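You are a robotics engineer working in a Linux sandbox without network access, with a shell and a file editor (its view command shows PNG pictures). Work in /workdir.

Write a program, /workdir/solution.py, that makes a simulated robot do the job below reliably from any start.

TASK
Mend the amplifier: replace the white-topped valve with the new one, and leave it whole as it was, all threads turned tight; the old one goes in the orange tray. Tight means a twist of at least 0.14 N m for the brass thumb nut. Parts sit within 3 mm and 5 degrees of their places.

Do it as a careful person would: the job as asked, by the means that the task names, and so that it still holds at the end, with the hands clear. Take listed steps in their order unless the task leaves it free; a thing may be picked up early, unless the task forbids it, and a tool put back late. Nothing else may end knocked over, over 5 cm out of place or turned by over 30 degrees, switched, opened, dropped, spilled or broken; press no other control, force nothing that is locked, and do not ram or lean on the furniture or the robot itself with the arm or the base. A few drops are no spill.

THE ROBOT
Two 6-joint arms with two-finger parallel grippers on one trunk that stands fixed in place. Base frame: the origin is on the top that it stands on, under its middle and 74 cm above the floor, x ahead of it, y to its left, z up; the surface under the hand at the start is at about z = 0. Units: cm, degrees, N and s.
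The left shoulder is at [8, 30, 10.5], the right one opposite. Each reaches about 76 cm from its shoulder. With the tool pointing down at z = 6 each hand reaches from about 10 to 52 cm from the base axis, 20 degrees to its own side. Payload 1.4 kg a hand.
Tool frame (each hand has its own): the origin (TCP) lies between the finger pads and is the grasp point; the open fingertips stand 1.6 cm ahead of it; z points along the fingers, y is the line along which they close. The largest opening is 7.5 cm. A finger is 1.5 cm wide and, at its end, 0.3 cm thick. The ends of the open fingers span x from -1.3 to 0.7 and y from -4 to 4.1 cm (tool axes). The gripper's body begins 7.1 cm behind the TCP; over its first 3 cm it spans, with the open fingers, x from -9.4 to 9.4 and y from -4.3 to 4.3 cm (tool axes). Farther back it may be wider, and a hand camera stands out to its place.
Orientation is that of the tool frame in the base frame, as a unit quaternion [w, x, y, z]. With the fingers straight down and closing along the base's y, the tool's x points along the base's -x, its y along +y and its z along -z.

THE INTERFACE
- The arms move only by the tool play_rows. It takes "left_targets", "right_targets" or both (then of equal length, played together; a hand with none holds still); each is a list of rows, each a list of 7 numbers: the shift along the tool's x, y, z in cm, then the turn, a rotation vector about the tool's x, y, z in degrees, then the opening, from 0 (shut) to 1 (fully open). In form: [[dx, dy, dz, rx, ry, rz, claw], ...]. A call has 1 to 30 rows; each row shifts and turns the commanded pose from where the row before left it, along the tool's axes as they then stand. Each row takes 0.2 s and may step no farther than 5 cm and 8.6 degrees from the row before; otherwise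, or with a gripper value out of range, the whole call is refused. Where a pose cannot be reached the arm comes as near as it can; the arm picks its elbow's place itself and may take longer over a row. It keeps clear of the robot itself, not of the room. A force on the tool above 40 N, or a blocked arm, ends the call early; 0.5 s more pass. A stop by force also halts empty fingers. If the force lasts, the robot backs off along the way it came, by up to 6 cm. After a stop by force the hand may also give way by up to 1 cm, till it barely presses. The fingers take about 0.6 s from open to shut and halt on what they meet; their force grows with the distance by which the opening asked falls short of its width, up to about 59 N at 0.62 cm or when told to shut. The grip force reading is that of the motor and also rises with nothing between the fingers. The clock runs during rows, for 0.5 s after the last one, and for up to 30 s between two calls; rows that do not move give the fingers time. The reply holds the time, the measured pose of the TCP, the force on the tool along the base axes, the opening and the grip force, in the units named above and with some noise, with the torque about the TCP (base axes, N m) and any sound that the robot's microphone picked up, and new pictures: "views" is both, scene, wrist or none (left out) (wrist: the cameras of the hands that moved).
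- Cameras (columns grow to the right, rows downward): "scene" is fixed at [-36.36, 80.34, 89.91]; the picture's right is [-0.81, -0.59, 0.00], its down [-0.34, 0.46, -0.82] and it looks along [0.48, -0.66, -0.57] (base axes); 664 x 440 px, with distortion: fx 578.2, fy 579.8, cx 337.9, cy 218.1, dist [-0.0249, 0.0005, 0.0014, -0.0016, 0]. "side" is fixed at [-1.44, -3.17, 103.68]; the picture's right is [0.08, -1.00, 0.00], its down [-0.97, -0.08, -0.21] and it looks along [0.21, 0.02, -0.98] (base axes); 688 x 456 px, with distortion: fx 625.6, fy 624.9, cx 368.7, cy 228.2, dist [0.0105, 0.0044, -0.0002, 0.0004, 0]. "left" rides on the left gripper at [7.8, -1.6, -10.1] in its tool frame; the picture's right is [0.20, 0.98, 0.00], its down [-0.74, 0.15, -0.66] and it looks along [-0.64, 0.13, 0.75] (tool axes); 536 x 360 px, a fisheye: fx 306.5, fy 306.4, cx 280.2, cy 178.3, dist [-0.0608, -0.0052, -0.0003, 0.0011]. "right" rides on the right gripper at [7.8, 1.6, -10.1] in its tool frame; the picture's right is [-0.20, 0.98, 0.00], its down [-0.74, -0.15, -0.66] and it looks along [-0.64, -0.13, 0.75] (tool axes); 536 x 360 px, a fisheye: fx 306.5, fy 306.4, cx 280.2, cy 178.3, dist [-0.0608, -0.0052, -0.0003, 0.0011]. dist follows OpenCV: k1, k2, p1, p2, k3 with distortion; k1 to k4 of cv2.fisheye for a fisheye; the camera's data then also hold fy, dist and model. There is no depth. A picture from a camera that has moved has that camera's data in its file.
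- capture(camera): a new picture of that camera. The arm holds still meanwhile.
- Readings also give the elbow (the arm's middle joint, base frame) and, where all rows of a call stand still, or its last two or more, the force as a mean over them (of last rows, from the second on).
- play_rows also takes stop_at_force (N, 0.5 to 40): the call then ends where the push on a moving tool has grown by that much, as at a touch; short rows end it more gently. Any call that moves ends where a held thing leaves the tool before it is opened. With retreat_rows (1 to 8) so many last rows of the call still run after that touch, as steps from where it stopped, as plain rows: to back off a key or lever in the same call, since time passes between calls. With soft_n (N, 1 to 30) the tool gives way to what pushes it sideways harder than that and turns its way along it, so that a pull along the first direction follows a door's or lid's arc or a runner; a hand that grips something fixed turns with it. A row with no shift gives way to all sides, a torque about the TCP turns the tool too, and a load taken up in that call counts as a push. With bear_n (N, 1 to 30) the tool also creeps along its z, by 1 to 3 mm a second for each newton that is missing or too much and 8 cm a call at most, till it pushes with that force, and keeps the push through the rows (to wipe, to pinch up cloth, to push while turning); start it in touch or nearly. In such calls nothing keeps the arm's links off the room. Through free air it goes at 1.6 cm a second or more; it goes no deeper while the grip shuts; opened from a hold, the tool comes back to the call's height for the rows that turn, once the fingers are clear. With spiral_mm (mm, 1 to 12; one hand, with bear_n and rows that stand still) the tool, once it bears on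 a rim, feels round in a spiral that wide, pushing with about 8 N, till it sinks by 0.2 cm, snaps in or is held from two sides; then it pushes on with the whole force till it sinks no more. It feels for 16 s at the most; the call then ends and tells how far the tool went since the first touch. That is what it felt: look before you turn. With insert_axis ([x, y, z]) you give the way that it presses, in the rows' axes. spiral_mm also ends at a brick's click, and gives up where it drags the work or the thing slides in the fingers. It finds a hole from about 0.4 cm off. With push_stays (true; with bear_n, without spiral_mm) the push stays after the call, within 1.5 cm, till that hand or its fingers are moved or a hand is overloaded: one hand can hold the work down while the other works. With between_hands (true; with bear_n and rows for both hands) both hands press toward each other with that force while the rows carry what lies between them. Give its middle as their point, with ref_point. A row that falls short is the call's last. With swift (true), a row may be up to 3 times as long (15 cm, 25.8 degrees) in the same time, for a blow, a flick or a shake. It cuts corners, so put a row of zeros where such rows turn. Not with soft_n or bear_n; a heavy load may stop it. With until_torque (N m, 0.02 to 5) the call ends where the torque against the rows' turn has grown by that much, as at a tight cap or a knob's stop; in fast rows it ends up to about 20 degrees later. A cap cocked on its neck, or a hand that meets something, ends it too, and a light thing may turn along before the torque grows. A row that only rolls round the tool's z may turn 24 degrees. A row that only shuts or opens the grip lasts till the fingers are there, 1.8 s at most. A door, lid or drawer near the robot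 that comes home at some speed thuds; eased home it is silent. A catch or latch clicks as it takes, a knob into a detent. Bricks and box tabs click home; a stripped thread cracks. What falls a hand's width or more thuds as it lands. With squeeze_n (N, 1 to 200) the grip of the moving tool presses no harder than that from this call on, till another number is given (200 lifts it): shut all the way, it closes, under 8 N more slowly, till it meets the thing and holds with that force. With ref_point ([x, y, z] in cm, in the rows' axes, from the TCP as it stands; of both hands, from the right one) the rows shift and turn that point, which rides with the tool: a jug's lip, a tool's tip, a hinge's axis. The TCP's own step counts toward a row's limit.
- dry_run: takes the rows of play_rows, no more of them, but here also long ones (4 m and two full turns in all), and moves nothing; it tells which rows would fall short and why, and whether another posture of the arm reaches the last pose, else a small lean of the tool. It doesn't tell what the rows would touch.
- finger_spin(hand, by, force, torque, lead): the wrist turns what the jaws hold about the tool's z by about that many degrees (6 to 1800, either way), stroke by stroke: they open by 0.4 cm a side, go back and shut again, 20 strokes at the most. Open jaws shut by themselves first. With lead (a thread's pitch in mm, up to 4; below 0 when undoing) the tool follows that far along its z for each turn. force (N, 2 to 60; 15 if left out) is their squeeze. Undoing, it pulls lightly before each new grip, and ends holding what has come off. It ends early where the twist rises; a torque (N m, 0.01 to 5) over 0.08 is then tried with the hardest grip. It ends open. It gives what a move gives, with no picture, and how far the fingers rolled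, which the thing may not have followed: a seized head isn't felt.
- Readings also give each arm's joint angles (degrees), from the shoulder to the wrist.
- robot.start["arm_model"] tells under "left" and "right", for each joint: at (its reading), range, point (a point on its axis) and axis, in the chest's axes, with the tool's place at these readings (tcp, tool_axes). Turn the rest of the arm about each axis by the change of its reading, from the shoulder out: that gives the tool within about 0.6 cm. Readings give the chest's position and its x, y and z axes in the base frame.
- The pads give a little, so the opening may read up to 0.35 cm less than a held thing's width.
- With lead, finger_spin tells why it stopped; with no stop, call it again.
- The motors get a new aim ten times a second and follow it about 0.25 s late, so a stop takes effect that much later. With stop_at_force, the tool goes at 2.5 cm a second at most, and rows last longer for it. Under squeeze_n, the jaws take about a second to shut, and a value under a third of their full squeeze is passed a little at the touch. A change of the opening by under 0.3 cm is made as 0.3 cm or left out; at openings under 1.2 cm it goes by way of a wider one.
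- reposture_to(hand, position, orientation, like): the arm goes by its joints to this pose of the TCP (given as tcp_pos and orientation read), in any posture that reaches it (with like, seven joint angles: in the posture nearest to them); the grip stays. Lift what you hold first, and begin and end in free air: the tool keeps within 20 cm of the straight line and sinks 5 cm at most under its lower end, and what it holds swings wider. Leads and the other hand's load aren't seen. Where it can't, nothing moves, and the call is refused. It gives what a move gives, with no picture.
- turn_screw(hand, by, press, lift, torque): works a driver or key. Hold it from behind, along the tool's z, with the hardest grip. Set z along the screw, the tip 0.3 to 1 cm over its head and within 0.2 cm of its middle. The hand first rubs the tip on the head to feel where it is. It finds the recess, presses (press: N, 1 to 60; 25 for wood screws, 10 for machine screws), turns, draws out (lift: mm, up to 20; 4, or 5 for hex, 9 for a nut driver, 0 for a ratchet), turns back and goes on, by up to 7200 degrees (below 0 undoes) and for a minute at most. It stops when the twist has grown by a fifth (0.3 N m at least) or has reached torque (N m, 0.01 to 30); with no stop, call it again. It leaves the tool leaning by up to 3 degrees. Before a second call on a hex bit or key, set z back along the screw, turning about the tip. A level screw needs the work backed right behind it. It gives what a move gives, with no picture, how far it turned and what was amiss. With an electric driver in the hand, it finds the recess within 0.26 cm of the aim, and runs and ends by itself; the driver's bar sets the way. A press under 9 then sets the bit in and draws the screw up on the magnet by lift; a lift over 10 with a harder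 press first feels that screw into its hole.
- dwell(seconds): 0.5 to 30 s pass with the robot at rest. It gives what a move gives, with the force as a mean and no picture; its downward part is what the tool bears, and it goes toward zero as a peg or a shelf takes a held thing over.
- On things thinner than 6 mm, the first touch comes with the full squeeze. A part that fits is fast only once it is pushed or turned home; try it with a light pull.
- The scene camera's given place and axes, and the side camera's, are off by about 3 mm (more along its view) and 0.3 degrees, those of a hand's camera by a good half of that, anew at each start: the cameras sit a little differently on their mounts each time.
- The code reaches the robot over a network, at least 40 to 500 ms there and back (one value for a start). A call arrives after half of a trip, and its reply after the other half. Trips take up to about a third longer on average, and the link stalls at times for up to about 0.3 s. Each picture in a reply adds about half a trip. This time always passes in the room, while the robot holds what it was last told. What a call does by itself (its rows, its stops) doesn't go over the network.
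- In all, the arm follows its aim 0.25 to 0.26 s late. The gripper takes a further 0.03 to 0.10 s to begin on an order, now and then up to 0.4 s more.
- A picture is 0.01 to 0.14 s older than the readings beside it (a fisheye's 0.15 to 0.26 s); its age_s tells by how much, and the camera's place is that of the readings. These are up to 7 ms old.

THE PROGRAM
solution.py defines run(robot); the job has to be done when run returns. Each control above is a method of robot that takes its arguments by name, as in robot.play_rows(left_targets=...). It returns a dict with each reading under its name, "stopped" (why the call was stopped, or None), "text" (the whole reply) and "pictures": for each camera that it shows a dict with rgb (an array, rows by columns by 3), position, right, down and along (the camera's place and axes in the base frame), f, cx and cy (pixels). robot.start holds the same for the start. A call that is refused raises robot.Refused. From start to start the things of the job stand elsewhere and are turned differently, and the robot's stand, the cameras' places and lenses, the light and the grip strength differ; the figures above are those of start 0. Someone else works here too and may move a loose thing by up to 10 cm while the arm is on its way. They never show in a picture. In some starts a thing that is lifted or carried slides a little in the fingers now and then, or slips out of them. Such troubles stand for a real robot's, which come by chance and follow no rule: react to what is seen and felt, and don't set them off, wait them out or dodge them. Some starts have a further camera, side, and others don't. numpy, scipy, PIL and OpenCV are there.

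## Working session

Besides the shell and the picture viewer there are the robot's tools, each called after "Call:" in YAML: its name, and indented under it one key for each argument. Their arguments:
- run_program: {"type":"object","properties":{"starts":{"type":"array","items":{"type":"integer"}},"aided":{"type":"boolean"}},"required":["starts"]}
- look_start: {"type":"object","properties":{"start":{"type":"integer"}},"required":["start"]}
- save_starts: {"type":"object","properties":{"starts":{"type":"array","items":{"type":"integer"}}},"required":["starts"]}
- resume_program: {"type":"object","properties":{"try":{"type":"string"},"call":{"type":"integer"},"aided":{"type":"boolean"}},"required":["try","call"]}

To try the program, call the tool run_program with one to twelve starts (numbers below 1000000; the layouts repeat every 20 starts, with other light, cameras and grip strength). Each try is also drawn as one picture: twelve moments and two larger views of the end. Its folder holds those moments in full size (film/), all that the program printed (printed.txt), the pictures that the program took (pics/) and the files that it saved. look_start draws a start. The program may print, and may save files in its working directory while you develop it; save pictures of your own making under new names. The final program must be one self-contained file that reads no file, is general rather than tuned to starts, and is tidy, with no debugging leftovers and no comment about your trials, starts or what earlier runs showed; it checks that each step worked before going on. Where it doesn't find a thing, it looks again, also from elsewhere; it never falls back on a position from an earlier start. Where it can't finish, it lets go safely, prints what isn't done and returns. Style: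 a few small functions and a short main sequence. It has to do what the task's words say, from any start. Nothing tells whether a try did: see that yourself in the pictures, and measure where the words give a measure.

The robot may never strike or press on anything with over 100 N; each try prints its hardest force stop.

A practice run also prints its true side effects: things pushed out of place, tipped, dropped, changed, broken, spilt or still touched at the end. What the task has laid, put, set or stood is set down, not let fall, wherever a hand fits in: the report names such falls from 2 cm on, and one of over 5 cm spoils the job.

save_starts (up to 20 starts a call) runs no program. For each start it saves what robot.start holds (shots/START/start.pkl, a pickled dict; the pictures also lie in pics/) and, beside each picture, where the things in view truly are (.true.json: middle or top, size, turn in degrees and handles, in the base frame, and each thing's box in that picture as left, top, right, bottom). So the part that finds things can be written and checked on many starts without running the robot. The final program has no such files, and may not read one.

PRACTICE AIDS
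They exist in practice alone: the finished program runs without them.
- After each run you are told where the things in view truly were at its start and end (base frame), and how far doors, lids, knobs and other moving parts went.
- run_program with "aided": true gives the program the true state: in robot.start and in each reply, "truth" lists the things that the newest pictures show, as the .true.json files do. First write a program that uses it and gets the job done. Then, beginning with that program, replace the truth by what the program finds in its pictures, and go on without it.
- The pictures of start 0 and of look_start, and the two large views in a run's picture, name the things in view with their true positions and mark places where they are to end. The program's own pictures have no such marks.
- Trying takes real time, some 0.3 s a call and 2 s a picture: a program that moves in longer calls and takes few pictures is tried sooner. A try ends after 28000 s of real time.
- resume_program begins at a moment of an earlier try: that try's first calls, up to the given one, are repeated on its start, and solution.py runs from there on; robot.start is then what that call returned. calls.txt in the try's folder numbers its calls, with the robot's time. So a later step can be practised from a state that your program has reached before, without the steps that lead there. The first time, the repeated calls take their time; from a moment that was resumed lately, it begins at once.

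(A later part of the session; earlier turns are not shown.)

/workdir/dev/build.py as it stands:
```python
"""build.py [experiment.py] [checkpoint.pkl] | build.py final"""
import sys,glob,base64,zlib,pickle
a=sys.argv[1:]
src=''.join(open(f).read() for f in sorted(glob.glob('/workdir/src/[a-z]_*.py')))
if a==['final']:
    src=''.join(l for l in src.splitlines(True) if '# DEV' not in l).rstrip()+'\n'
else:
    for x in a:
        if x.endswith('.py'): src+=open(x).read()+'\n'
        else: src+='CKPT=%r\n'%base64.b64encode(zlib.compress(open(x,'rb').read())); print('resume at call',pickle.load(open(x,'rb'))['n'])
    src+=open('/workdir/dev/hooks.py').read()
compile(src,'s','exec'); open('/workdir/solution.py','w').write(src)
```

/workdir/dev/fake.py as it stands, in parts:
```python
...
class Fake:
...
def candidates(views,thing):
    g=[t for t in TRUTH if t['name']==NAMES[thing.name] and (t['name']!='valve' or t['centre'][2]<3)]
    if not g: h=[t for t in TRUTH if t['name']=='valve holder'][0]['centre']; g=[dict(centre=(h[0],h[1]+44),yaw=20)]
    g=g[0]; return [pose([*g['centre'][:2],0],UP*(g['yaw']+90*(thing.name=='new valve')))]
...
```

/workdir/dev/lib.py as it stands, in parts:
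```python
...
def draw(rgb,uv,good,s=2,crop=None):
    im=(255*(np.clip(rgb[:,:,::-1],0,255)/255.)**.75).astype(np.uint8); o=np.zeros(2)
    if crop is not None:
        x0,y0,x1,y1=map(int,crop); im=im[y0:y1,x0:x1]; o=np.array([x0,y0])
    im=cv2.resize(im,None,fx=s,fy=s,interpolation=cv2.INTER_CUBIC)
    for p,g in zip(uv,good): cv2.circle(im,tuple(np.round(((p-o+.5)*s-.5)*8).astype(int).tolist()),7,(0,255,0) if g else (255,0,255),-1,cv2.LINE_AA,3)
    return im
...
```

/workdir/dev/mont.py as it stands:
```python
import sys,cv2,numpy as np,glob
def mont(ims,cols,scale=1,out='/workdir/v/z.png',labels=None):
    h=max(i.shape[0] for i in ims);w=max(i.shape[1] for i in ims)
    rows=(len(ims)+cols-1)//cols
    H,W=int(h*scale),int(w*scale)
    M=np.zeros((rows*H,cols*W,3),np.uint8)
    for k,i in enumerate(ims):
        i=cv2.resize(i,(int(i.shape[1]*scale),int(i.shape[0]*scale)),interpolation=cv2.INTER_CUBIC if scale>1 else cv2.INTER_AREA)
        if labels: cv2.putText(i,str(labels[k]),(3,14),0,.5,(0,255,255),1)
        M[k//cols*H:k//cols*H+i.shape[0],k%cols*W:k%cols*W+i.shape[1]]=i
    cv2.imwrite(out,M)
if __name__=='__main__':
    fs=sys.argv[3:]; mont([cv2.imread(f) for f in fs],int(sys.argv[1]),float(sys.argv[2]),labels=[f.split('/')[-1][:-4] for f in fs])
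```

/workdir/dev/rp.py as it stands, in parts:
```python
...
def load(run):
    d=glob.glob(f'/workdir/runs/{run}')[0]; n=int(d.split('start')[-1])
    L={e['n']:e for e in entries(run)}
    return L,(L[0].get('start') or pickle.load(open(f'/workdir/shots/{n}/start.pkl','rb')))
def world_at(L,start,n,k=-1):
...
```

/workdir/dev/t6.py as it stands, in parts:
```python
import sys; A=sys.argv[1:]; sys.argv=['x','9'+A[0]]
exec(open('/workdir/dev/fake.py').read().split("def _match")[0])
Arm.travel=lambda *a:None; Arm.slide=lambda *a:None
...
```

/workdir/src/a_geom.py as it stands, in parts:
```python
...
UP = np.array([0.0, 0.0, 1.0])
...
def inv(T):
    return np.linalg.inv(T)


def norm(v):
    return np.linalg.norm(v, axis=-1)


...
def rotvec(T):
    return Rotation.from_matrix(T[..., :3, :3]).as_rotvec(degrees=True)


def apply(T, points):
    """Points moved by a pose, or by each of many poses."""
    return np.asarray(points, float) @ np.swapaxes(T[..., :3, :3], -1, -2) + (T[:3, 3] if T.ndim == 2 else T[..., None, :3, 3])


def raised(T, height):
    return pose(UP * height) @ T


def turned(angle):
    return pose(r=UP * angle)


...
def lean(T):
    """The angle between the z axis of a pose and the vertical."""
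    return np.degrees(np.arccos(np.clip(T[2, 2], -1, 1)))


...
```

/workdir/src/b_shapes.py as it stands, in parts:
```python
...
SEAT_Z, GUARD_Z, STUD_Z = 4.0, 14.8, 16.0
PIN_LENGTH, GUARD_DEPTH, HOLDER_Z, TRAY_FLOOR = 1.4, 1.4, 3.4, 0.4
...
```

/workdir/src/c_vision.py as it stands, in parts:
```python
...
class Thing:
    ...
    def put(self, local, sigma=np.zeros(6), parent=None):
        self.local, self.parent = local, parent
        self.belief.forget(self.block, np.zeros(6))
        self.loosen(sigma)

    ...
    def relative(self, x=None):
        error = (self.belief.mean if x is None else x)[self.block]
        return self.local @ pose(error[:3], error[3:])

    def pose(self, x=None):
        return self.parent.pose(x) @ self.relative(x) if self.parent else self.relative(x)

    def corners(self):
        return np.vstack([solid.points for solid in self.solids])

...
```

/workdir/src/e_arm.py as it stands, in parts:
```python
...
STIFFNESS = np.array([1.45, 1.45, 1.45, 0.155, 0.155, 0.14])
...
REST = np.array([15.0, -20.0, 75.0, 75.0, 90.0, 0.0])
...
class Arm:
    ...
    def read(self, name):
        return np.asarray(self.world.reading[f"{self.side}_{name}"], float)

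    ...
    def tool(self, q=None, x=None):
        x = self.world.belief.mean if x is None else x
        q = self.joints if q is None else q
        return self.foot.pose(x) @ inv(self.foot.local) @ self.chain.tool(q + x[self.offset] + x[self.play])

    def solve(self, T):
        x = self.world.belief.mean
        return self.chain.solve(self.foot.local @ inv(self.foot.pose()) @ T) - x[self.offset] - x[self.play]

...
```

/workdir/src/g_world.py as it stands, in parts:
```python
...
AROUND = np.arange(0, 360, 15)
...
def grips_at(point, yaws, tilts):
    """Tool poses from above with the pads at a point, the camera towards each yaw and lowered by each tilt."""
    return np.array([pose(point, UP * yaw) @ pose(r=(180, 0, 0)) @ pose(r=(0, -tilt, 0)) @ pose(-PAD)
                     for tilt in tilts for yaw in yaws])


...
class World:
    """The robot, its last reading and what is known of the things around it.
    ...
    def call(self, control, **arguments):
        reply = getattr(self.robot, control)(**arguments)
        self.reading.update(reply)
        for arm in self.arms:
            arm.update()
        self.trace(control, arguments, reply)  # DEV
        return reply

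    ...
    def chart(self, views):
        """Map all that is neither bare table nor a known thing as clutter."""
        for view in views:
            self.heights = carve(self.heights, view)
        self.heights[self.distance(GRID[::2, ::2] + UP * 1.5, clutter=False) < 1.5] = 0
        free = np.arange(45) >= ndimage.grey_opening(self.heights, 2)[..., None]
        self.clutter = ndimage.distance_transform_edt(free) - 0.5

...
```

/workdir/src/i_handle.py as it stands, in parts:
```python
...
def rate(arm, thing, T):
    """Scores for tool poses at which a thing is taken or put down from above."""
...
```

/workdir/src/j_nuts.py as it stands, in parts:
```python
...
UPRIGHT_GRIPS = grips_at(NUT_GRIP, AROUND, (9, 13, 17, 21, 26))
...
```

View /workdir/v/z.png

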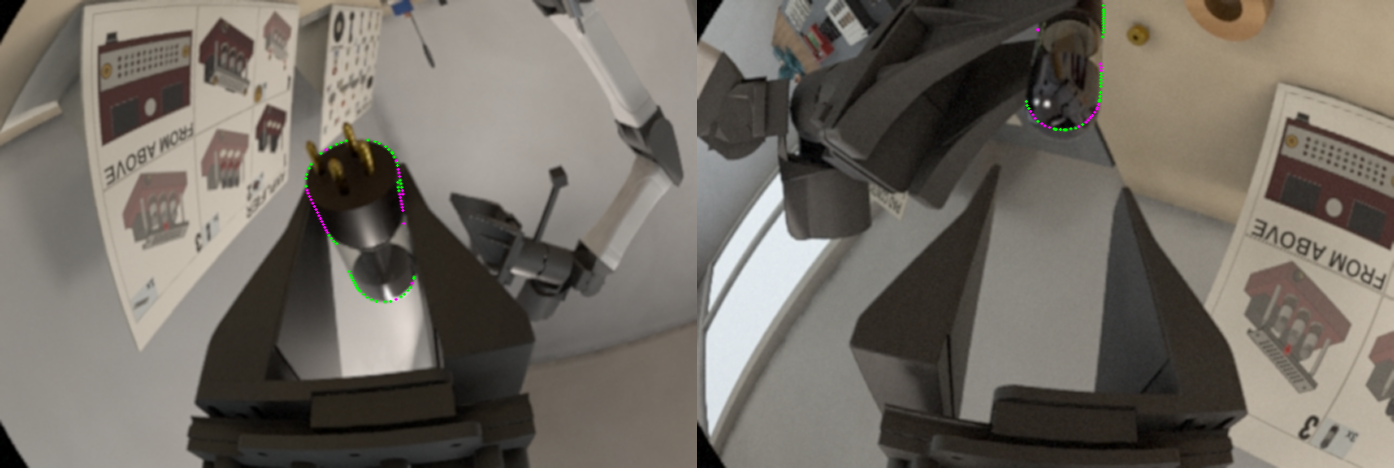

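```bash
cd /workdir/dev; for s in 1 3 4 7 13; do echo "-- $s"; grep -m1 "^direct valve" ../runs/019_start$s/log.txt; grep "^pull" ../runs/019_start$s/log.txt | sed 's/  */ /g'; done; grep -i "old\|white" ../shots/4/pics/*side*.true.json | head -2 | cut -c1-200; grep "tops" ../runs/019_*/log.txt | cut -c1-140
```

```text
-- 1
direct valve -3.75 right [0.13 0.48 8.19] tilt 18 [42.7  26.76  1.15] lean 62
pull 0.8 [0.02 0.06 0.06] [-0.28 0.38 0.06] [-3.1 -3.7 -7.5]
pull 1.2 [0.05 0.07 0.1 ] [-0.27 0.53 0.21] [ -3.6 -4.3 -10.9]
pull 1.6 [0.08 0.09 0.13] [-0.56 0.73 0.09] [ -3.4 -4.3 -12.1]
pull 2.0 [0.11 0.26 1.54] [-0.3 0.5 0.03] [ 1. 0. -3.3]
-- 3
direct valve -3.89 right [-0.    0.5   8.19] tilt 18 [37.58 20.12  1.08] lean 62
pull 0.8 [0.05 0.01 0.04] [-0.11 0.21 0.01] [ -2.5 -4.2 -10.2]
pull 1.2 [0.02 0.05 0.08] [-0.08 0.63 0.02] [ -0.8 -3.7 -11.7]
pull 1.6 [0.05 0.07 0.23] [-0.43 0.89 0.07] [ -1.8 -3.2 -13. ]
pull 2.0 [0.03 0.11 0.82] [-0.43 0.87 0.05] [-0.9 -0.6 -7.3]
pull 2.4 [0.04 0.01 1.96] [-0.2 0.39 0.07] [-0.2 0.7 -2.7]
-- 4
direct valve -4.13 left [ 0.16 -0.6   8.11] tilt 26 [35.57 26.47  1.15] lean 62
pull 0.8 [ 0.04 -0.03 0.07] [-0.11 0.24 0.06] [-0.3 -1.4 -2.6]
pull 1.2 [0.02 0.01 0.08] [-0.01 0.57 0.03] [-1.5 2.8 -7.2]
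pull 1.6 [-0.04 0.12 0.17] [-0.2 1.28 0.1 ] [ -0.8 5.9 -13. ]
pull 2.0 [-0.01 0.19 0.18] [-0.29 1.76 0.06] [ -0.6 4.9 -12. ]
pull 2.4 [0.04 0.2 0.22] [-0.28 2.44 -0.08] [ 0.2 3. -12.9]
pull 2.8 [-0.1 0.18 0.27] [-0.3 2.91 0.18] [ -0.2 3. -15. ]
pull 3.2 [0.06 0.2 0.3 ] [-0.48 3.71 -0.01] [ -1.3 1.8 -16.3]
pull 3.6 [-0.09 0.17 0.32] [-0.42 3.71 0.24] [ 0.3 5.4 -21.6]
pull 4.0 [0.1 0.22 0.33] [-0.58 4.35 0.04] [ -0.8 1.3 -18.2]
pull 4.4 [-0.06 0.2 0.38] [-0.52 4.92 0.38] [ -0.8 5.5 -21.5]
pull 4.8 [0.01 0.33 0.44] [-0.76 5.46 0.11] [ -0.5 2.8 -22.3]
pull 5.2 [-0.05 0.48 0.55] [-0.49 6.43 0.18] [ 0.3 2.8 -24.9]
pull 5.6 [-0.15 0.58 0.67] [-0.54 7.23 0.55] [ 0.2 4.2 -25.6]
pull 6.0 [-0.19 0.64 0.81] [-0.73 7.94 0.62] [ 0.1 3.1 -26.6]
pull 6.4 [0.02 0.74 0.93] [-0.8 8.36 0.31] [ -0.5 4. -27.1]
pull 6.8 [-0.17 0.86 1.11] [-0.85 8.9 0.84] [ 0.6 5. -28. ]
-- 7
direct valve -2.93 right [0.13 0.48 8.19] tilt 18 [47.88  7.93  1.18] lean 62
pull 0.8 [ 0. -0.03 0.04] [-0. -0. 0.] [-2.7 -3.8 -8.2]
pull 1.2 [0.07 0.05 0.07] [-0.11 0.6 0.08] [ -5.2 -4.8 -12.1]
pull 1.6 [ 0.05 -0. 0.22] [-0.2 0.94 0.1 ] [ 1. 2.6 -9.1]
pull 2.0 [0. 0. 0.39] [-0.18 1.1 -0.01] [ -3.5 -5.2 -14.8]
pull 2.4 [0.14 0.19 1.76] [-0.11 0.32 -0.08] [ 1.3 1.5 -3. ]
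-- 13
direct valve -3.13 right [0.13 0.48 8.19] tilt 18 [48.3  19.97  1.18] lean 62
pull 0.8 [ 0.06 -0.01 0.03] [-0.14 0.15 0.1 ] [-3. -3.7 -9.7]
pull 1.2 [0.01 0.13 0.05] [-0.54 0.59 -0. ] [ -3.8 -3.6 -11.6]
pull 1.6 [0.14 0.06 0.19] [-0.66 0.91 0.17] [ 0.5 1.1 -10.3]
pull 2.0 [0.08 0.14 1.19] [-0.61 0.81 -0.01] [ 0.7 0.1 -4.6]
pull 2.4 [0.13 0.08 2.02] [-0.24 0.21 0. ] [-1.6 -0.2 -3.4]
{"time_s": 0.0, "things": [{"name": "valve amplifier", "centre": [17.7, -6.2, 8.0], "size": [23.0, 14.0, 16.0], "yaw": -83.0, "tilt": 0, "foot_top_z": [0.0, 16.0], "box": [321, 254, 420, 338]}, {"name
../runs/019_start1/log.txt:tops [np.float32(1.287934), np.float32(1.6352334), np.float32(1.2943952)]
../runs/019_start13/log.txt:tops [np.float32(1.2924929), np.float32(1.6439419), np.float32(1.2912798)]
../runs/019_start3/log.txt:tops [np.float32(1.3071358), np.float32(1.6499579), np.float32(1.3097702)]
../runs/019_start4/log.txt:tops [np.float32(1.2218077), np.float32(1.5951543), np.float32(1.2294829)]
../runs/019_start7/log.txt:tops [np.float32(1.3049624), np.float32(1.6680163), np.float32(1.314925)]
```

```bash
cd /workdir/dev; cat > t1.py <<'E'
from rp import *
import re
for s in (4,1,3,7):
    run='019_start%d'%s; L,st=load(run)
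    txt=open(f'/workdir/runs/{run}/log.txt').read(); n=int(re.findall(r'#(\d+) look',txt[:txt.index('pull 0.8')])[-1])
    w,arm,_=world_at(L,st,n); q=arm.joints; T=arm.tool(); v=w.old.pose()
    def J(z):
        p=apply(inv(T),apply(v,UP*z)); Ts=arm.tool(q+np.eye(6)*.01)
        return np.c_[(apply(Ts,[p])[:,0]-apply(T,p))/100,np.radians(rotvec(Ts@inv(T)))].T/np.radians(.01)
    K=STIFFNESS*57.3; Js=J(.7); C=Js/K@Js.T
    wr=inv(C)@[0,0,.01,0,0,0]; print(s,'plain: per cm',wr[2].round(1),'wrench at 12N',wr*12/wr[2])
    for name,F in (('vertical',UP),('free',inv(C[:3,:3])@UP)):
        F=F*12/F[2]; dq=Js[:3].T@F/K
        print('   ',name,F,'pins',Js[:3]@dq*100,'top',J(8)[:3]@dq*100,'rot',np.degrees(Js[3:]@dq))
E
python3 t1.py
```

```text
4 plain: per cm 13.9 wrench at 12N [  2.56 -11.54  12.     4.71   1.21   0.18]
    vertical [ 0.  0. 12.] pins [ 1.32 -4.6   4.01] top [ 0.92 -3.24  4.01] rot [-10.67  -3.11   0.04]
    free [-1.21  3.69 12.  ] pins [-0.    0.    2.46] top [-0.09  0.27  2.46] rot [-2.15 -0.67 -0.16]
1 plain: per cm 15.7 wrench at 12N [ 5.89 11.7  12.   -4.44  1.96  0.36]
    vertical [ 0.  0. 12.] pins [0.92 2.73 2.93] top [0.6  1.83 2.93] rot [ 7.07 -2.51  0.2 ]
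    free [-0.54 -2.17 12.  ] pins [-0.   -0.    2.39] top [-0.1  -0.27  2.39] rot [ 2.12 -0.81 -0.49]
3 plain: per cm 14.7 wrench at 12N [ 3.69 12.05 12.   -4.57  1.2   0.27]
    vertical [ 0.  0. 12.] pins [0.58 2.99 2.92] top [0.38 2.03 2.92] rot [ 7.56 -1.57  0.22]
    free [-0.31 -2.37 12.  ] pins [-0.   -0.    2.32] top [-0.06 -0.27  2.32] rot [ 2.11 -0.48 -0.4 ]
7 plain: per cm 14.3 wrench at 12N [ 6.04  8.64 12.   -3.41  2.31  0.06]
    vertical [ 0.  0. 12.] pins [1.77 2.68 2.65] top [1.22 1.86 2.65] rot [ 6.44 -4.3   0.13]
    free [-1.35 -2.12 12.  ] pins [0.   0.   1.98] top [-0.14 -0.2   1.98] rot [ 1.58 -1.07 -0.13]
```

```bash
cd /workdir/dev; cat fake.py fakeall.sh; ls
```

```text
"""fake.py start: runs solution.py on a kinematic stand-in (no vision, no physics)"""
import sys,os,json,glob,pickle,time
D='/tmp/fake/'+sys.argv[1]; os.makedirs(D,exist_ok=True); os.chdir(D)
exec(compile(open('/workdir/solution.py').read(),'/workdir/solution.py','exec'))
def all_truth(n):
    out={}
    for m in (n,(n+20)%40):
        for f in glob.glob(f'/workdir/shots/{m}/pics/*.true.json'):
            j=json.load(open(f))
            for t in (j if isinstance(j,list) else j.get('things',[])):
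                if 'centre' in t: out[t['name'],tuple(t['centre'])]=t
    return list(out.values())
class Fake:
    class Refused(Exception): pass
    def __init__(s,n):
        s.start=pickle.load(open(f'/workdir/shots/{n}/start.pkl','rb')); s.start['truth']=all_truth(n); s.t=0
        s.cmd={h:tool_pose(s.start,h) for h in ('left','right')}; s.ch={h:Chain(s.start,h) for h in s.cmd}; s.q={h:s.ch[h].solve(s.cmd[h]) for h in s.cmd}; s.w={h:7.5 for h in s.cmd}; s.thick={h:0 for h in s.cmd}
    def resume(s):
        import base64,zlib
        st=pickle.loads(zlib.decompress(base64.b64decode(CKPT)))['state']; s.start.update(st['reading'])
        for h,a in zip(s.cmd,st['arms']): s.cmd[h]=a['command']; s.q[h]=s.ch[h].solve(tool_pose(s.start,h)); s.w[h]=s.start[h+'_gripper_width']
    def reply(s):
        r=dict(time=round(s.t,1),stopped=None,text='',pictures={})
        for h in s.cmd:
            T=s.ch[h].tool(s.q[h]); r[h+'_tcp_pos']=T[:3,3].tolist(); r[h+'_orientation']=np.roll(Rotation.from_matrix(T[:3,:3]).as_quat(),1).tolist(); r[h+'_gripper_width']=s.w[h]
        return r
    def play_rows(s,**k):
        for h in s.cmd:
            rows=k.get(h+'_targets',[]); assert len(rows)<=30
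            for r in rows:
                f=3 if k.get('swift') else 1; assert norm(np.array(r[:3]))<=5*f and norm(np.array(r[3:6]))<=8.6*f and 0<=r[6]<=1,r
                s.cmd[h]=s.cmd[h]@pose(r[:3],r[3:6]); c=s.ch[h].solve(s.cmd[h]); s.q[h]=np.clip(s.q[h],c-FRICTION,c+FRICTION); s.w[h]=r[6]*7.5 or s.thick[h]; s.t+=.2
        s.t+=.7; return s.reply()
    def dwell(s,seconds): return s.reply()
    def reposture_to(s,**k): return s.reply()
    def capture(s,camera): return dict(stopped=None,text='',pictures={camera:s.start['pictures'][camera]})
def _match(w,view,things):
    for t in things: w.belief.forget(t.block,np.zeros(6))
    return {t:.9 for t in things}
World.match=_match
NAMES={'amplifier':'valve amplifier','tray':'orange tray','valve holder':'valve holder','new valve':'valve'}
def candidates(views,thing):
    g=[t for t in TRUTH if t['name']==NAMES[thing.name] and (t['name']!='valve' or t['centre'][2]<3)]
    if not g: h=[t for t in TRUTH if t['name']=='valve holder'][0]['centre']; g=[dict(centre=(h[0],h[1]+44),yaw=20)]
    g=g[0]; return [pose([*g['centre'][:2],0],UP*(g['yaw']+90*(thing.name=='new valve')))]
def recognise(w,view,thing,poses): thing.put(poses[0]); return True
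def carve(heights,view):
    g=GRID[::2,::2]; H=np.zeros_like(heights); h=[t for t in TRUTH if t['name']=='valve holder'][0]['centre']
    H[(g[...,1]<h[1]-21)|(g[...,0]>h[0]+25)]=28
    for t in TRUTH:
        if 'leaflet' in t['name'] or 'micro' in t['name'] or 'foam' in t['name']:
            d=g-t['centre']
            if 'leaflet' in t['name']: H=np.maximum(H,((abs(d[...,1])<20)*np.clip((d[...,0]+7)*3.3,0,28)).astype(int))
            else: H[norm(d[...,:2])<3]=8
    d=g-h-[20,23,0]; H=np.maximum(H,((abs(d[...,1])<20)*np.clip((d[...,0]+8)*3.3,0,28)).astype(int))
    for y in (-30,30): H[(abs(g[...,0]-6)<5)&(abs(g[...,1]-y)<10)]=4
    H[norm(g)<6]=12
    return H
def pick_out_old_valve(w): w.old=w.valves[1]
def check_places(w,s): pass
_clamp=clamp
def clamp(arm,thing,*a): arm.world.robot.thick[arm.side]=thing.width-.1; _clamp(arm,thing,*a)
_stroke=stroke
def stroke(arm,nut,grips,way,s): _stroke(arm,nut,grips,way,s); nut.local=nut.local.copy(); nut.local[2,3]=np.clip(nut.local[2,3]+way*.3,14.8,15.4)
Arm.press=lambda a,T,p,f:a.slide(T)
_tight=is_tight
def white_in_tray(w): look_at(w,w.tray.middle(),27); return True
def find_roll(w,v): v.put(v.relative()@turned(100))
def is_tight(a,n,g): _tight(a,n,g); return True
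if __name__=='__main__':
    np.random.seed(int(sys.argv[1])); t=time.time(); r=Fake(int(sys.argv[1])); TRUTH=r.start['truth']; 'CKPT' in globals() and r.resume(); run(r); print(''.join(open('log.txt').readlines()[-int(sys.argv[2]):]),'sim %.0f cpu %.0f calls %d'%(r.t,time.time()-t,NCALL[0]))
cd /workdir/dev; export OMP_NUM_THREADS=1 OPENBLAS_NUM_THREADS=1
echo ${@:-$(seq 0 19)} | tr ' ' '\n' | xargs -P2 -I{} sh -c 'echo "{}: $(timeout 280 python3 fake.py {} 1 2>&1 | grep -v withdraw | cut -c1-90 | tail -4 | sed "s/The new valve is in.*/OK/" | tr "\n" " ")"'
ba.py
base0.py
build.py
calls.py
e1.py
ed.py
fake.py
fakeall.sh
fing.py
geo.py
hooks.py
inhand.py
lg.sh
lib.py
mont.py
moved.py
plot.py
probe.py
roll.py
rp.py
show.py
slid.py
t1.py
t2.py
t3.py
t4.py
t5.py
t6.py
vfit.py
vis0.py
x0.py
x1.py
x1full.py
x2.py
x_probe.py
```

```bash
cd /workdir/dev; python3 build.py; cat > plan.py <<'E'
"""plan-only worlds from the truth: from plan import *; w=layout(n)"""
import sys
_a=sys.argv; sys.argv=['x','plan']
_n=__name__; __name__='x'; exec(open('/workdir/dev/fake.py').read()); __name__=_n; sys.argv=_a
def layout(n,bare=True):
    global TRUTH
    r=Fake(n); TRUTH=r.start['truth']; w=World(r)
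    for t in (w.amplifier,w.tray,w.holder,w.new): t.put(candidates(0,t)[0]@t.rests[0])
    w.new.put(w.new.relative()@turned(100))
    for v in w.valves: v.put(v.seat,parent=w.amplifier)
    if not bare:
        w.guard.put(pose(UP*GUARD_Z),parent=w.amplifier)
        for nut in w.nuts: nut.put(pose((nut.stud,0,GUARD_Z)),parent=w.amplifier)
    w.old=w.valves[1]; w.chart([0])
    for a in w.arms: r.q[a.side]=REST.copy(); r.cmd[a.side]=a.command=a.chain.tool(REST)
    w.call('dwell',seconds=1)
    return w
E
cat > t1.py <<'E'
from plan import *
def ratio(arm,T,p):
    q=arm.solve(T); lev=(np.einsum('nkij,nj->nki',arm.tool(q[:,None]+np.eye(6)*.01)-T[:,None],inv(T)@[*p,1]))[...,:3]
    F=inv(np.swapaxes(lev,1,2)/STIFFNESS@lev)[...,2]; return norm(F[:,:2])/F[:,2]
for n in range(20):
    w=layout(n); v=w.old; tilts=np.arange(2,31,4); grips=grips_at(UP*7.3,AROUND,tilts); tl=np.repeat(tilts,24); out=[]
    for arm in w.arms:
        s=rate(arm,v,v.pose()@grips); ok=np.isfinite(s)
        if not ok.any(): out.append('-'); continue
        r=ratio(arm,v.pose()@grips[ok],apply(v.pose(),UP*.7)); o='%s min %.2f'%(arm.side[0],r.min())
        for slope in (28,36):
            tipped=np.array([turned(yaw)@pose(r=(0,-slope,0))@v.rests[0]@turned(roll) for yaw in (-110,-90,-70,70,90,110) for roll in AROUND])
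            goals=w.tray.pose()@[raised(T,TRAY_FLOOR-apply(T,v.corners())[:,2].min()) for T in tipped]
            f=np.isfinite(rate(arm,v,goals[:,None]@grips[ok])).any(0)
            o+=' | %.2f t%d'%(r[f].min(),tl[ok][f][r[f].argmin()]) if f.any() else ' | none'
        out.append(o)
    print(n,'   '.join(out))
E
time python3 t1.py
```

```text
0 l min 0.01 | 0.01 t2 | 0.01 t2   r min 0.02 | 0.02 t2 | 0.02 t2
1 l min 0.01 | 0.01 t2 | 0.01 t2   r min 0.04 | 0.04 t6 | 0.04 t6
2 l min 0.04 | 0.04 t6 | 0.04 t6   r min 0.02 | 0.02 t2 | 0.02 t2
3 l min 0.01 | 0.01 t2 | 0.01 t2   r min 0.04 | 0.04 t6 | 0.04 t6
4 l min 0.04 | 0.04 t6 | 0.04 t6   r min 0.01 | 0.01 t2 | 0.01 t2
5 l min 0.10 | 0.10 t10 | 0.10 t10   r min 0.02 | 0.02 t2 | 0.02 t2
6 l min 0.01 | 0.13 t22 | 0.01 t2   r min 0.04 | 0.11 t18 | 0.04 t6
7 l min 0.04 | 0.04 t6 | 0.04 t6   r min 0.01 | 0.01 t2 | 0.01 t2
8 l min 0.02 | 0.02 t2 | 0.02 t2   r min 0.02 | 0.02 t2 | 0.02 t2
9 l min 0.01 | 0.21 t30 | 0.01 t2   r min 0.04 | 0.19 t30 | 0.10 t10
10 l min 0.01 | 0.14 t22 | 0.01 t2   r min 0.04 | 0.11 t18 | 0.04 t6
11 l min 0.01 | 0.01 t2 | 0.01 t2   r min 0.14 | 0.14 t14 | 0.14 t14
12 l min 0.02 | 0.02 t2 | 0.02 t2   r min 0.10 | 0.13 t18 | 0.10 t10
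13 l min 0.10 | 0.10 t10 | 0.10 t10   r min 0.04 | 0.04 t6 | 0.04 t6
14 l min 0.02 | 0.16 t26 | 0.02 t2   r min 0.04 | 0.04 t6 | 0.04 t6
15 l min 0.01 | 0.01 t2 | 0.01 t2   r min 0.01 | 0.01 t2 | 0.01 t2
16 l min 0.04 | 0.04 t6 | 0.04 t6   r min 0.04 | 0.04 t6 | 0.04 t6
17 l min 0.04 | 0.04 t6 | 0.04 t6   r min 0.04 | 0.04 t6 | 0.04 t6
18 l min 0.04 | 0.04 t6 | 0.04 t6   r min 0.04 | 0.04 t6 | 0.04 t6
19 l min 0.04 | 0.04 t6 | 0.04 t6   r min 0.01 | 0.01 t2 | 0.01 t2
real	0m34.999s
user	0m49.622s
sys	0m6.701s
```

```bash
cd /workdir/dev; grep -v " look \|^stroke\|misfit\|^pull\|candidates ampl\|recognise ampl\|^direct thumb\|^direct guard\|lowered" ../runs/019_start13/log.txt | cut -c1-170 | sed 's/  */ /g; s/np.int64//g; s/array//g' | head -75
```

```text
===== look_round 0 t 10.5 call 4
candidates valve holder [(0.65, 42.0, -22.0, 0), (0.49, -4.0, -46.0, 0), (0.47, -5.5, -41.5, 0), (0.41, -5.5, 27.5, 0)]
recognise valve holder [0.81]
candidates new valve [(0.34, 47.0, -7.5, 110), (0.29, 5.5, 29.0, 330), (0.29, 9.0, 26.0, 250), (0.29, 56.5, 41.0, 20)]
recognise new valve [0.43, 0.37]
recognise new valve [0.0, 0.0]
recognise new valve [0.0, 0.0]
recognise new valve [0.0, 0.0]
candidates new valve [(0.29, 6.0, -23.5, 60), (0.29, 7.5, -23.0, 280), (0.28, 29.5, -46.5, 270), (0.28, 57.0, 40.0, 350)]
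recognise new valve [0.17, 0.26]
recognise new valve [0.36, 0.37]
recognise new valve [0.0, 0.0]
recognise new valve [0.0, 0.0]
candidates new valve [(0.29, 6.0, -24.0, 50), (0.29, 6.0, 30.0, 320), (0.29, 6.0, -27.0, 160), (0.29, 7.0, 24.5, 230)]
recognise new valve [0.29, 0.09]
recognise new valve [0.0, 0.0]
recognise new valve [0.0, 0.0]
recognise new valve [0.0, 0.0]
candidates new valve [(0.33, 47.0, -7.5, 110), (0.3, 6.0, 30.0, 320), (0.29, 8.0, 25.0, 260), (0.29, 5.5, 30.5, 150)]
recognise new valve [0.0, 0.0]
recognise new valve [0.0, 0.0]
recognise new valve [0.35, 0.37]
recognise new valve [0.0, 0.0]
MISHAP the new valve is nowhere to be seen [('look_round', 1178), ('locate', 1119)]
===== look_round 1 t 213.3 call 90
candidates valve holder [(0.72, 42.0, -22.0, 0), (0.49, -3.0, -46.0, 0), (0.47, -5.5, -41.0, 0), (0.41, -5.5, 21.5, 0)]
recognise valve holder [0.87]
candidates new valve [(0.33, 47.0, -7.5, 110), (0.3, 9.5, 26.0, 240), (0.29, 6.0, 30.0, 340), (0.29, 56.5, 41.0, 20)]
recognise new valve [0.48, 0.53]
candidates tray [(0.59, 43.0, 20.0, 90), (0.58, 43.0, 20.0, 270), (0.51, 40.5, 19.0, 180), (0.51, 41.0, 19.0, 0)]
recognise tray [0.87, 0.09, 0.08]
===== take_off 0 t 318.1 call 135
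recognise thumb nut [0.67]
===== take_off 0 t 543.9 call 258
recognise thumb nut [0.75]
===== take_off 0 t 738.4 call 352
recognise guard [0.97]
===== pick_out_old_valve 0 t 771.9 call 374
tops [np.float32(1.2924929), np.float32(1.6439419), np.float32(1.2912798)]
===== put_in_tray 0 t 779.4 call 378
direct valve -3.13 right [0.13 0.48 8.19] tilt 18 [48.3 19.97 1.18] lean 62
 #391 play_rows 797.5 ['heard: pop']
MISHAP the valve is not where it was [('put_in_tray', 1584), ('bring', 1343), ('pick', 1316), ('confirm', 985)]
===== put_in_tray 1 t 800.2 call 394
candidates tray [(0.55, 44.0, 20.0, 90), (0.54, 40.5, 19.0, 180), (0.53, 42.5, 19.5, 270), (0.53, 40.5, 20.0, 10)]
recognise tray [0.86, 0.09, 0.09]
direct valve -2.34 right [0.12 0.44 8.07] tilt 18 [48.25 19.78 1.18] lean 62
white area 7.3125
===== plug_in 0 t 849.6 call 423
MISHAP the new valve is not where it was [('plug_in', 1600), ('bring', 1337), ('find_roll', 1094)]
===== plug_in 1 t 849.6 call 426
candidates new valve [(0.32, 47.0, -8.0, 110), (0.28, 57.0, 39.5, 350), (0.28, 8.0, -24.0, 100)]
recognise new valve [0.8, 0.27]
MISHAP the new valve is not where it was [('plug_in', 1600), ('bring', 1337), ('find_roll', 1094)]
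===== plug_in 2 t 881.8 call 443
candidates new valve [(0.34, 47.0, -7.5, 120), (0.29, 57.0, 40.0, 340), (0.28, 4.5, -23.5, 80), (0.28, 6.0, -26.5, 180)]
recognise new valve [0.58, 0.35]
roll [(29, 54), (20, 102), (19, 30), (16, 318)] [-30.01 6.66 0.66]
roll [(61, 54), (43, 102), (42, 30), (30, 324)] [-30.01 6.68 0.66]
roll [(86, 54), (59, 102), (58, 30), (43, 318)] [-30.01 6.7 0.65]
direct new valve -inf left [ 0.26 -0.26 8.25] tilt 10 [28.77 -4.42 4. ] lean 0
handover -6.2004924869477955 ('right', 'tilt 90 cam -1.0', ([39.26, -3.12, 13.64]), ([-0.56, 0.6 , 0.57]), 'tilt 22 yaw -0')
direct new valve -inf left [-0.4 0.66 2.72] tilt 92 [28.77 -4.42 4. ] lean 0
handover -3.2889056734429363 ('right', 'tilt 92 cam -1.0', ([16.29, -8.57, 15.01]), ([0.31, 0.78, 0.55]), 'tilt 16 yaw -45')
direct new valve -1.60 left [ 0.29 -0.32 8.15] tilt 16 [28.77 -4.42 4. ] lean 0
===== plug_in 3 t 1032.1 call 556
direct new valve -1.58 left [ 0.26 -0.29 8.12] tilt 16 [28.77 -4.43 4. ] lean 0
===== plug_in 4 t 1439.9 call 975
direct new valve -1.64 left [ 0.19 -0.21 8.01] tilt 15 [28.77 -4.43 4. ] lean 0
MISHAP the new valve does not go in [('plug_in', 1601), ('lower_onto', 1426)]
===== plug_in 5 t 1829.7 call 1369
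direct new valve -1.66 left [ 0.24 -0.23 7.93] tilt 16 [28.77 -4.43 4. ] lean 0
===== stand_back 0 t 2019.4 call 1564
direct new valve -inf left [ 0.26 -0.24 7.95] tilt 16 [22.7 23.36 1.47] lean 90
```

```bash
cd /workdir/dev; grep -n "recognise new valve \[0.48\|recognise new valve \[0.8,\|recognise new valve \[0.58" -A1 ../runs/019_start13/log.txt | grep look | cut -c1-80; grep "#394 \|#426 \|#443 \|#556 " ../runs/019_start13/log.txt | cut -c1-120; grep "recognise valve holder" -A1 -m1 ../runs/019_start13/log.txt; ls ../runs/019_start13/pics | grep png | awk -F_ '($1>30&&$1<45)||($1>388&&$1<500)' | tr '\n' ' '
```

```text
85-  #132 look ri valve 0.69/39
250-  #442 look le valve 0.92/66
262-  #457 look ri valve 0.71/45
  #394 look ri ampli 0.63/283 valve 0.85/39 valve 0.91/64 valve 0.42/96
  #394 look ri ampli 0.63/283 valve 0.85/39 valve 0.91/64
  #394 look ri ampli 0.63/283 valve 0.85/39 valve 0.91/64 valve 0.40/95
  #394 look ri ampli 0.63/283 valve 0.85/39 valve 0.91/64
  #426 look le valve 0.00/0
  #443 look ri valve 0.00/0
  #556 look le ampli 0.80/479 valve 0.81/88 valve 0.73/63 valve 0.41/63
  #556 look le ampli 0.81/479 valve 0.81/88 valve 0.73/63
  #556 look le ampli 0.80/479 valve 0.82/88 valve 0.73/62 valve 0.41/63
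  #556 look le ampli 0.81/479 valve 0.81/88 valve 0.73/63
recognise valve holder [0.81]
  #42 look ri holde 0.89/124
031_left.png 036_right.png 040_left.png 043_left.png 390_right.png 396_right.png 397_scene.png 398_side.png 401_right.png 404_right.png 410_right.png 412_right.png 418_right.png 419_scene.png 420_side.png 422_right.png 423_scene.png 424_side.png 426_right.png 429_right.png 438_right.png 442_scene.png 443_side.png 445_scene.png 446_side.png 447_scene.png 448_side.png 451_left.png 453_left.png 455_right.png 456_right.png 467_left.png 468_scene.png 469_side.png 470_left.png 475_scene.png 476_side.png 478_scene.png 479_side.png 480_scene.png 481_side.png 483_right.png 486_left.png 487_right.png 492_scene.png 493_side.png 495_scene.png 496_side.png 497_scene.png 498_side.png 
```

```bash
cd /workdir/dev; cat > t1.py <<'E'
from lib import *
d='/workdir/runs/019_start13'
ns=[int(l.split()[0]) for l in open(d+'/calls.txt') if 'capture' in l]
pics=sorted((p for p in glob.glob(d+'/pics/*.png') if '/000_' not in p),key=lambda p:int(p.split('/')[-1].split('_')[0]))
print(len(ns),len(pics),list(zip(ns,[p.split('/')[-1] for p in pics]))[:22],pics[-1])
M=dict(zip(ns,pics)); S=(44,132,394,442,457,556)
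mont([draw(cv2.imread(M[n])[:,:,::-1],[],[],1) for n in S],3,labels=[str(s) for s in S])
E
python3 t1.py
```

```text
327 327 [(5, '007_scene.png'), (6, '008_side.png'), (7, '009_scene.png'), (8, '010_side.png'), (10, '013_right.png'), (12, '015_right.png'), (14, '018_right.png'), (17, '022_left.png'), (19, '025_left.png'), (21, '027_left.png'), (22, '028_scene.png'), (23, '029_side.png'), (25, '031_left.png'), (28, '036_right.png'), (31, '040_left.png'), (33, '043_left.png'), (36, '047_right.png'), (39, '051_left.png'), (42, '055_right.png'), (43, '056_right.png'), (44, '058_left.png'), (45, '059_left.png')] /workdir/runs/019_start13/pics/1623_side.png
```

View /workdir/v/z.png

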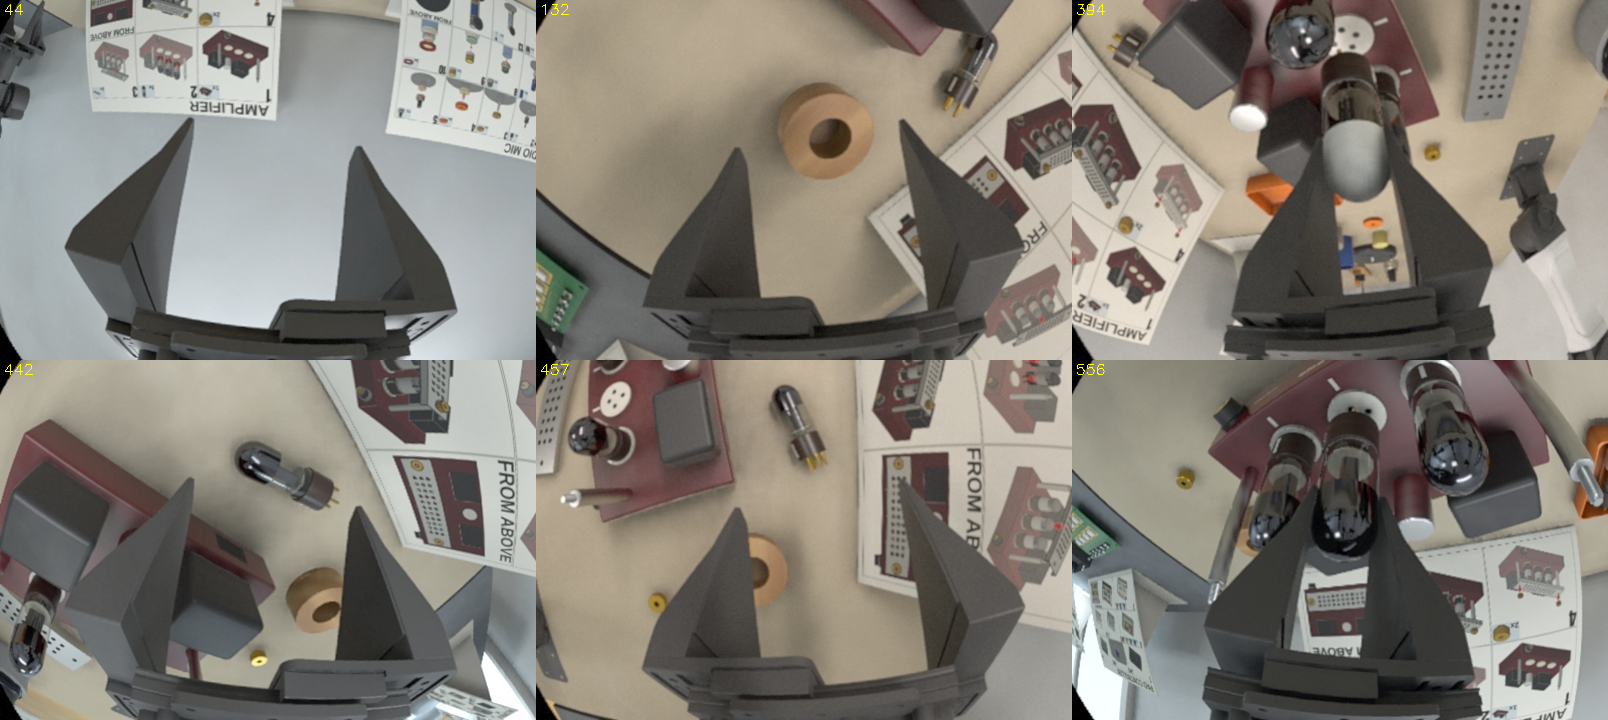

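```bash
cd /workdir/dev; cat > t1.py <<'E'
from plan import *
w=layout(7)
for t in w.things: t.local=None
w.clutter=np.full((1,1,1),50.)
g=w.guard
sets={'steep':grips_at(UP*-.42,(0,180),range(-5,31,5)),'wide':grips_at(UP*-.42,(0,180),range(-30,41,10)),'off':np.vstack([grips_at((x,0,-.42),(0,180),range(-30,41,10)) for x in(-6,0,6)])}
yaws=np.array([turned(a) for a in range(0,180,20)])
for x in range(57,4,-4):
    row=''
    for name,G in sets.items():
        for y in range(0,49,4):
            T=(pose((x,y,1.4))@yaws)[:,None]@G
            row+=str(np.logical_or(*[np.isfinite(rate(a,g,T)).any(1) for a in w.arms]).sum())
        row+='   '
    for y in range(0,49,4): row+=str(sum(np.isfinite(rate(a,w.nuts[0],pose((x,y,0))@UPRIGHT_GRIPS)).any()*(k+1) for k,a in enumerate(w.arms)))
    print('%2d'%x,row)
E
time python3 t1.py
```

```text
57 4457788888877   7877888888887   9988888998887   0111111111111
53 9878999999998   9999999999999   9999999999999   3311111111111
49 9999999999999   9999999999999   9999999999999   3331111111111
45 9999999999999   9999999999999   9999999999999   3333111111111
41 9999999999999   9999999999999   9999999999999   3333311111111
37 9999999999999   9999999999999   9999999999999   3333311111111
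33 9999999999999   9999999999999   9999999999999   3333331111111
29 9999999999999   9999999999999   9999999999999   3333331111111
25 9999999999999   9999999999999   9999999999999   3333333111111
21 9999998778999   9999999999999   9999999999999   3333333111111
17 9999995225799   9999999559999   9999999999999   3333333011111
13 9999960000479   9999974002899   9999988979999   3333330000111
 9 0000000000179   0000000000499   5555544116999   0000000000011
 5 0000000000069   0000000000399   3332220004999   0000000000011
real	0m10.054s
user	0m9.395s
sys	0m0.812s
```

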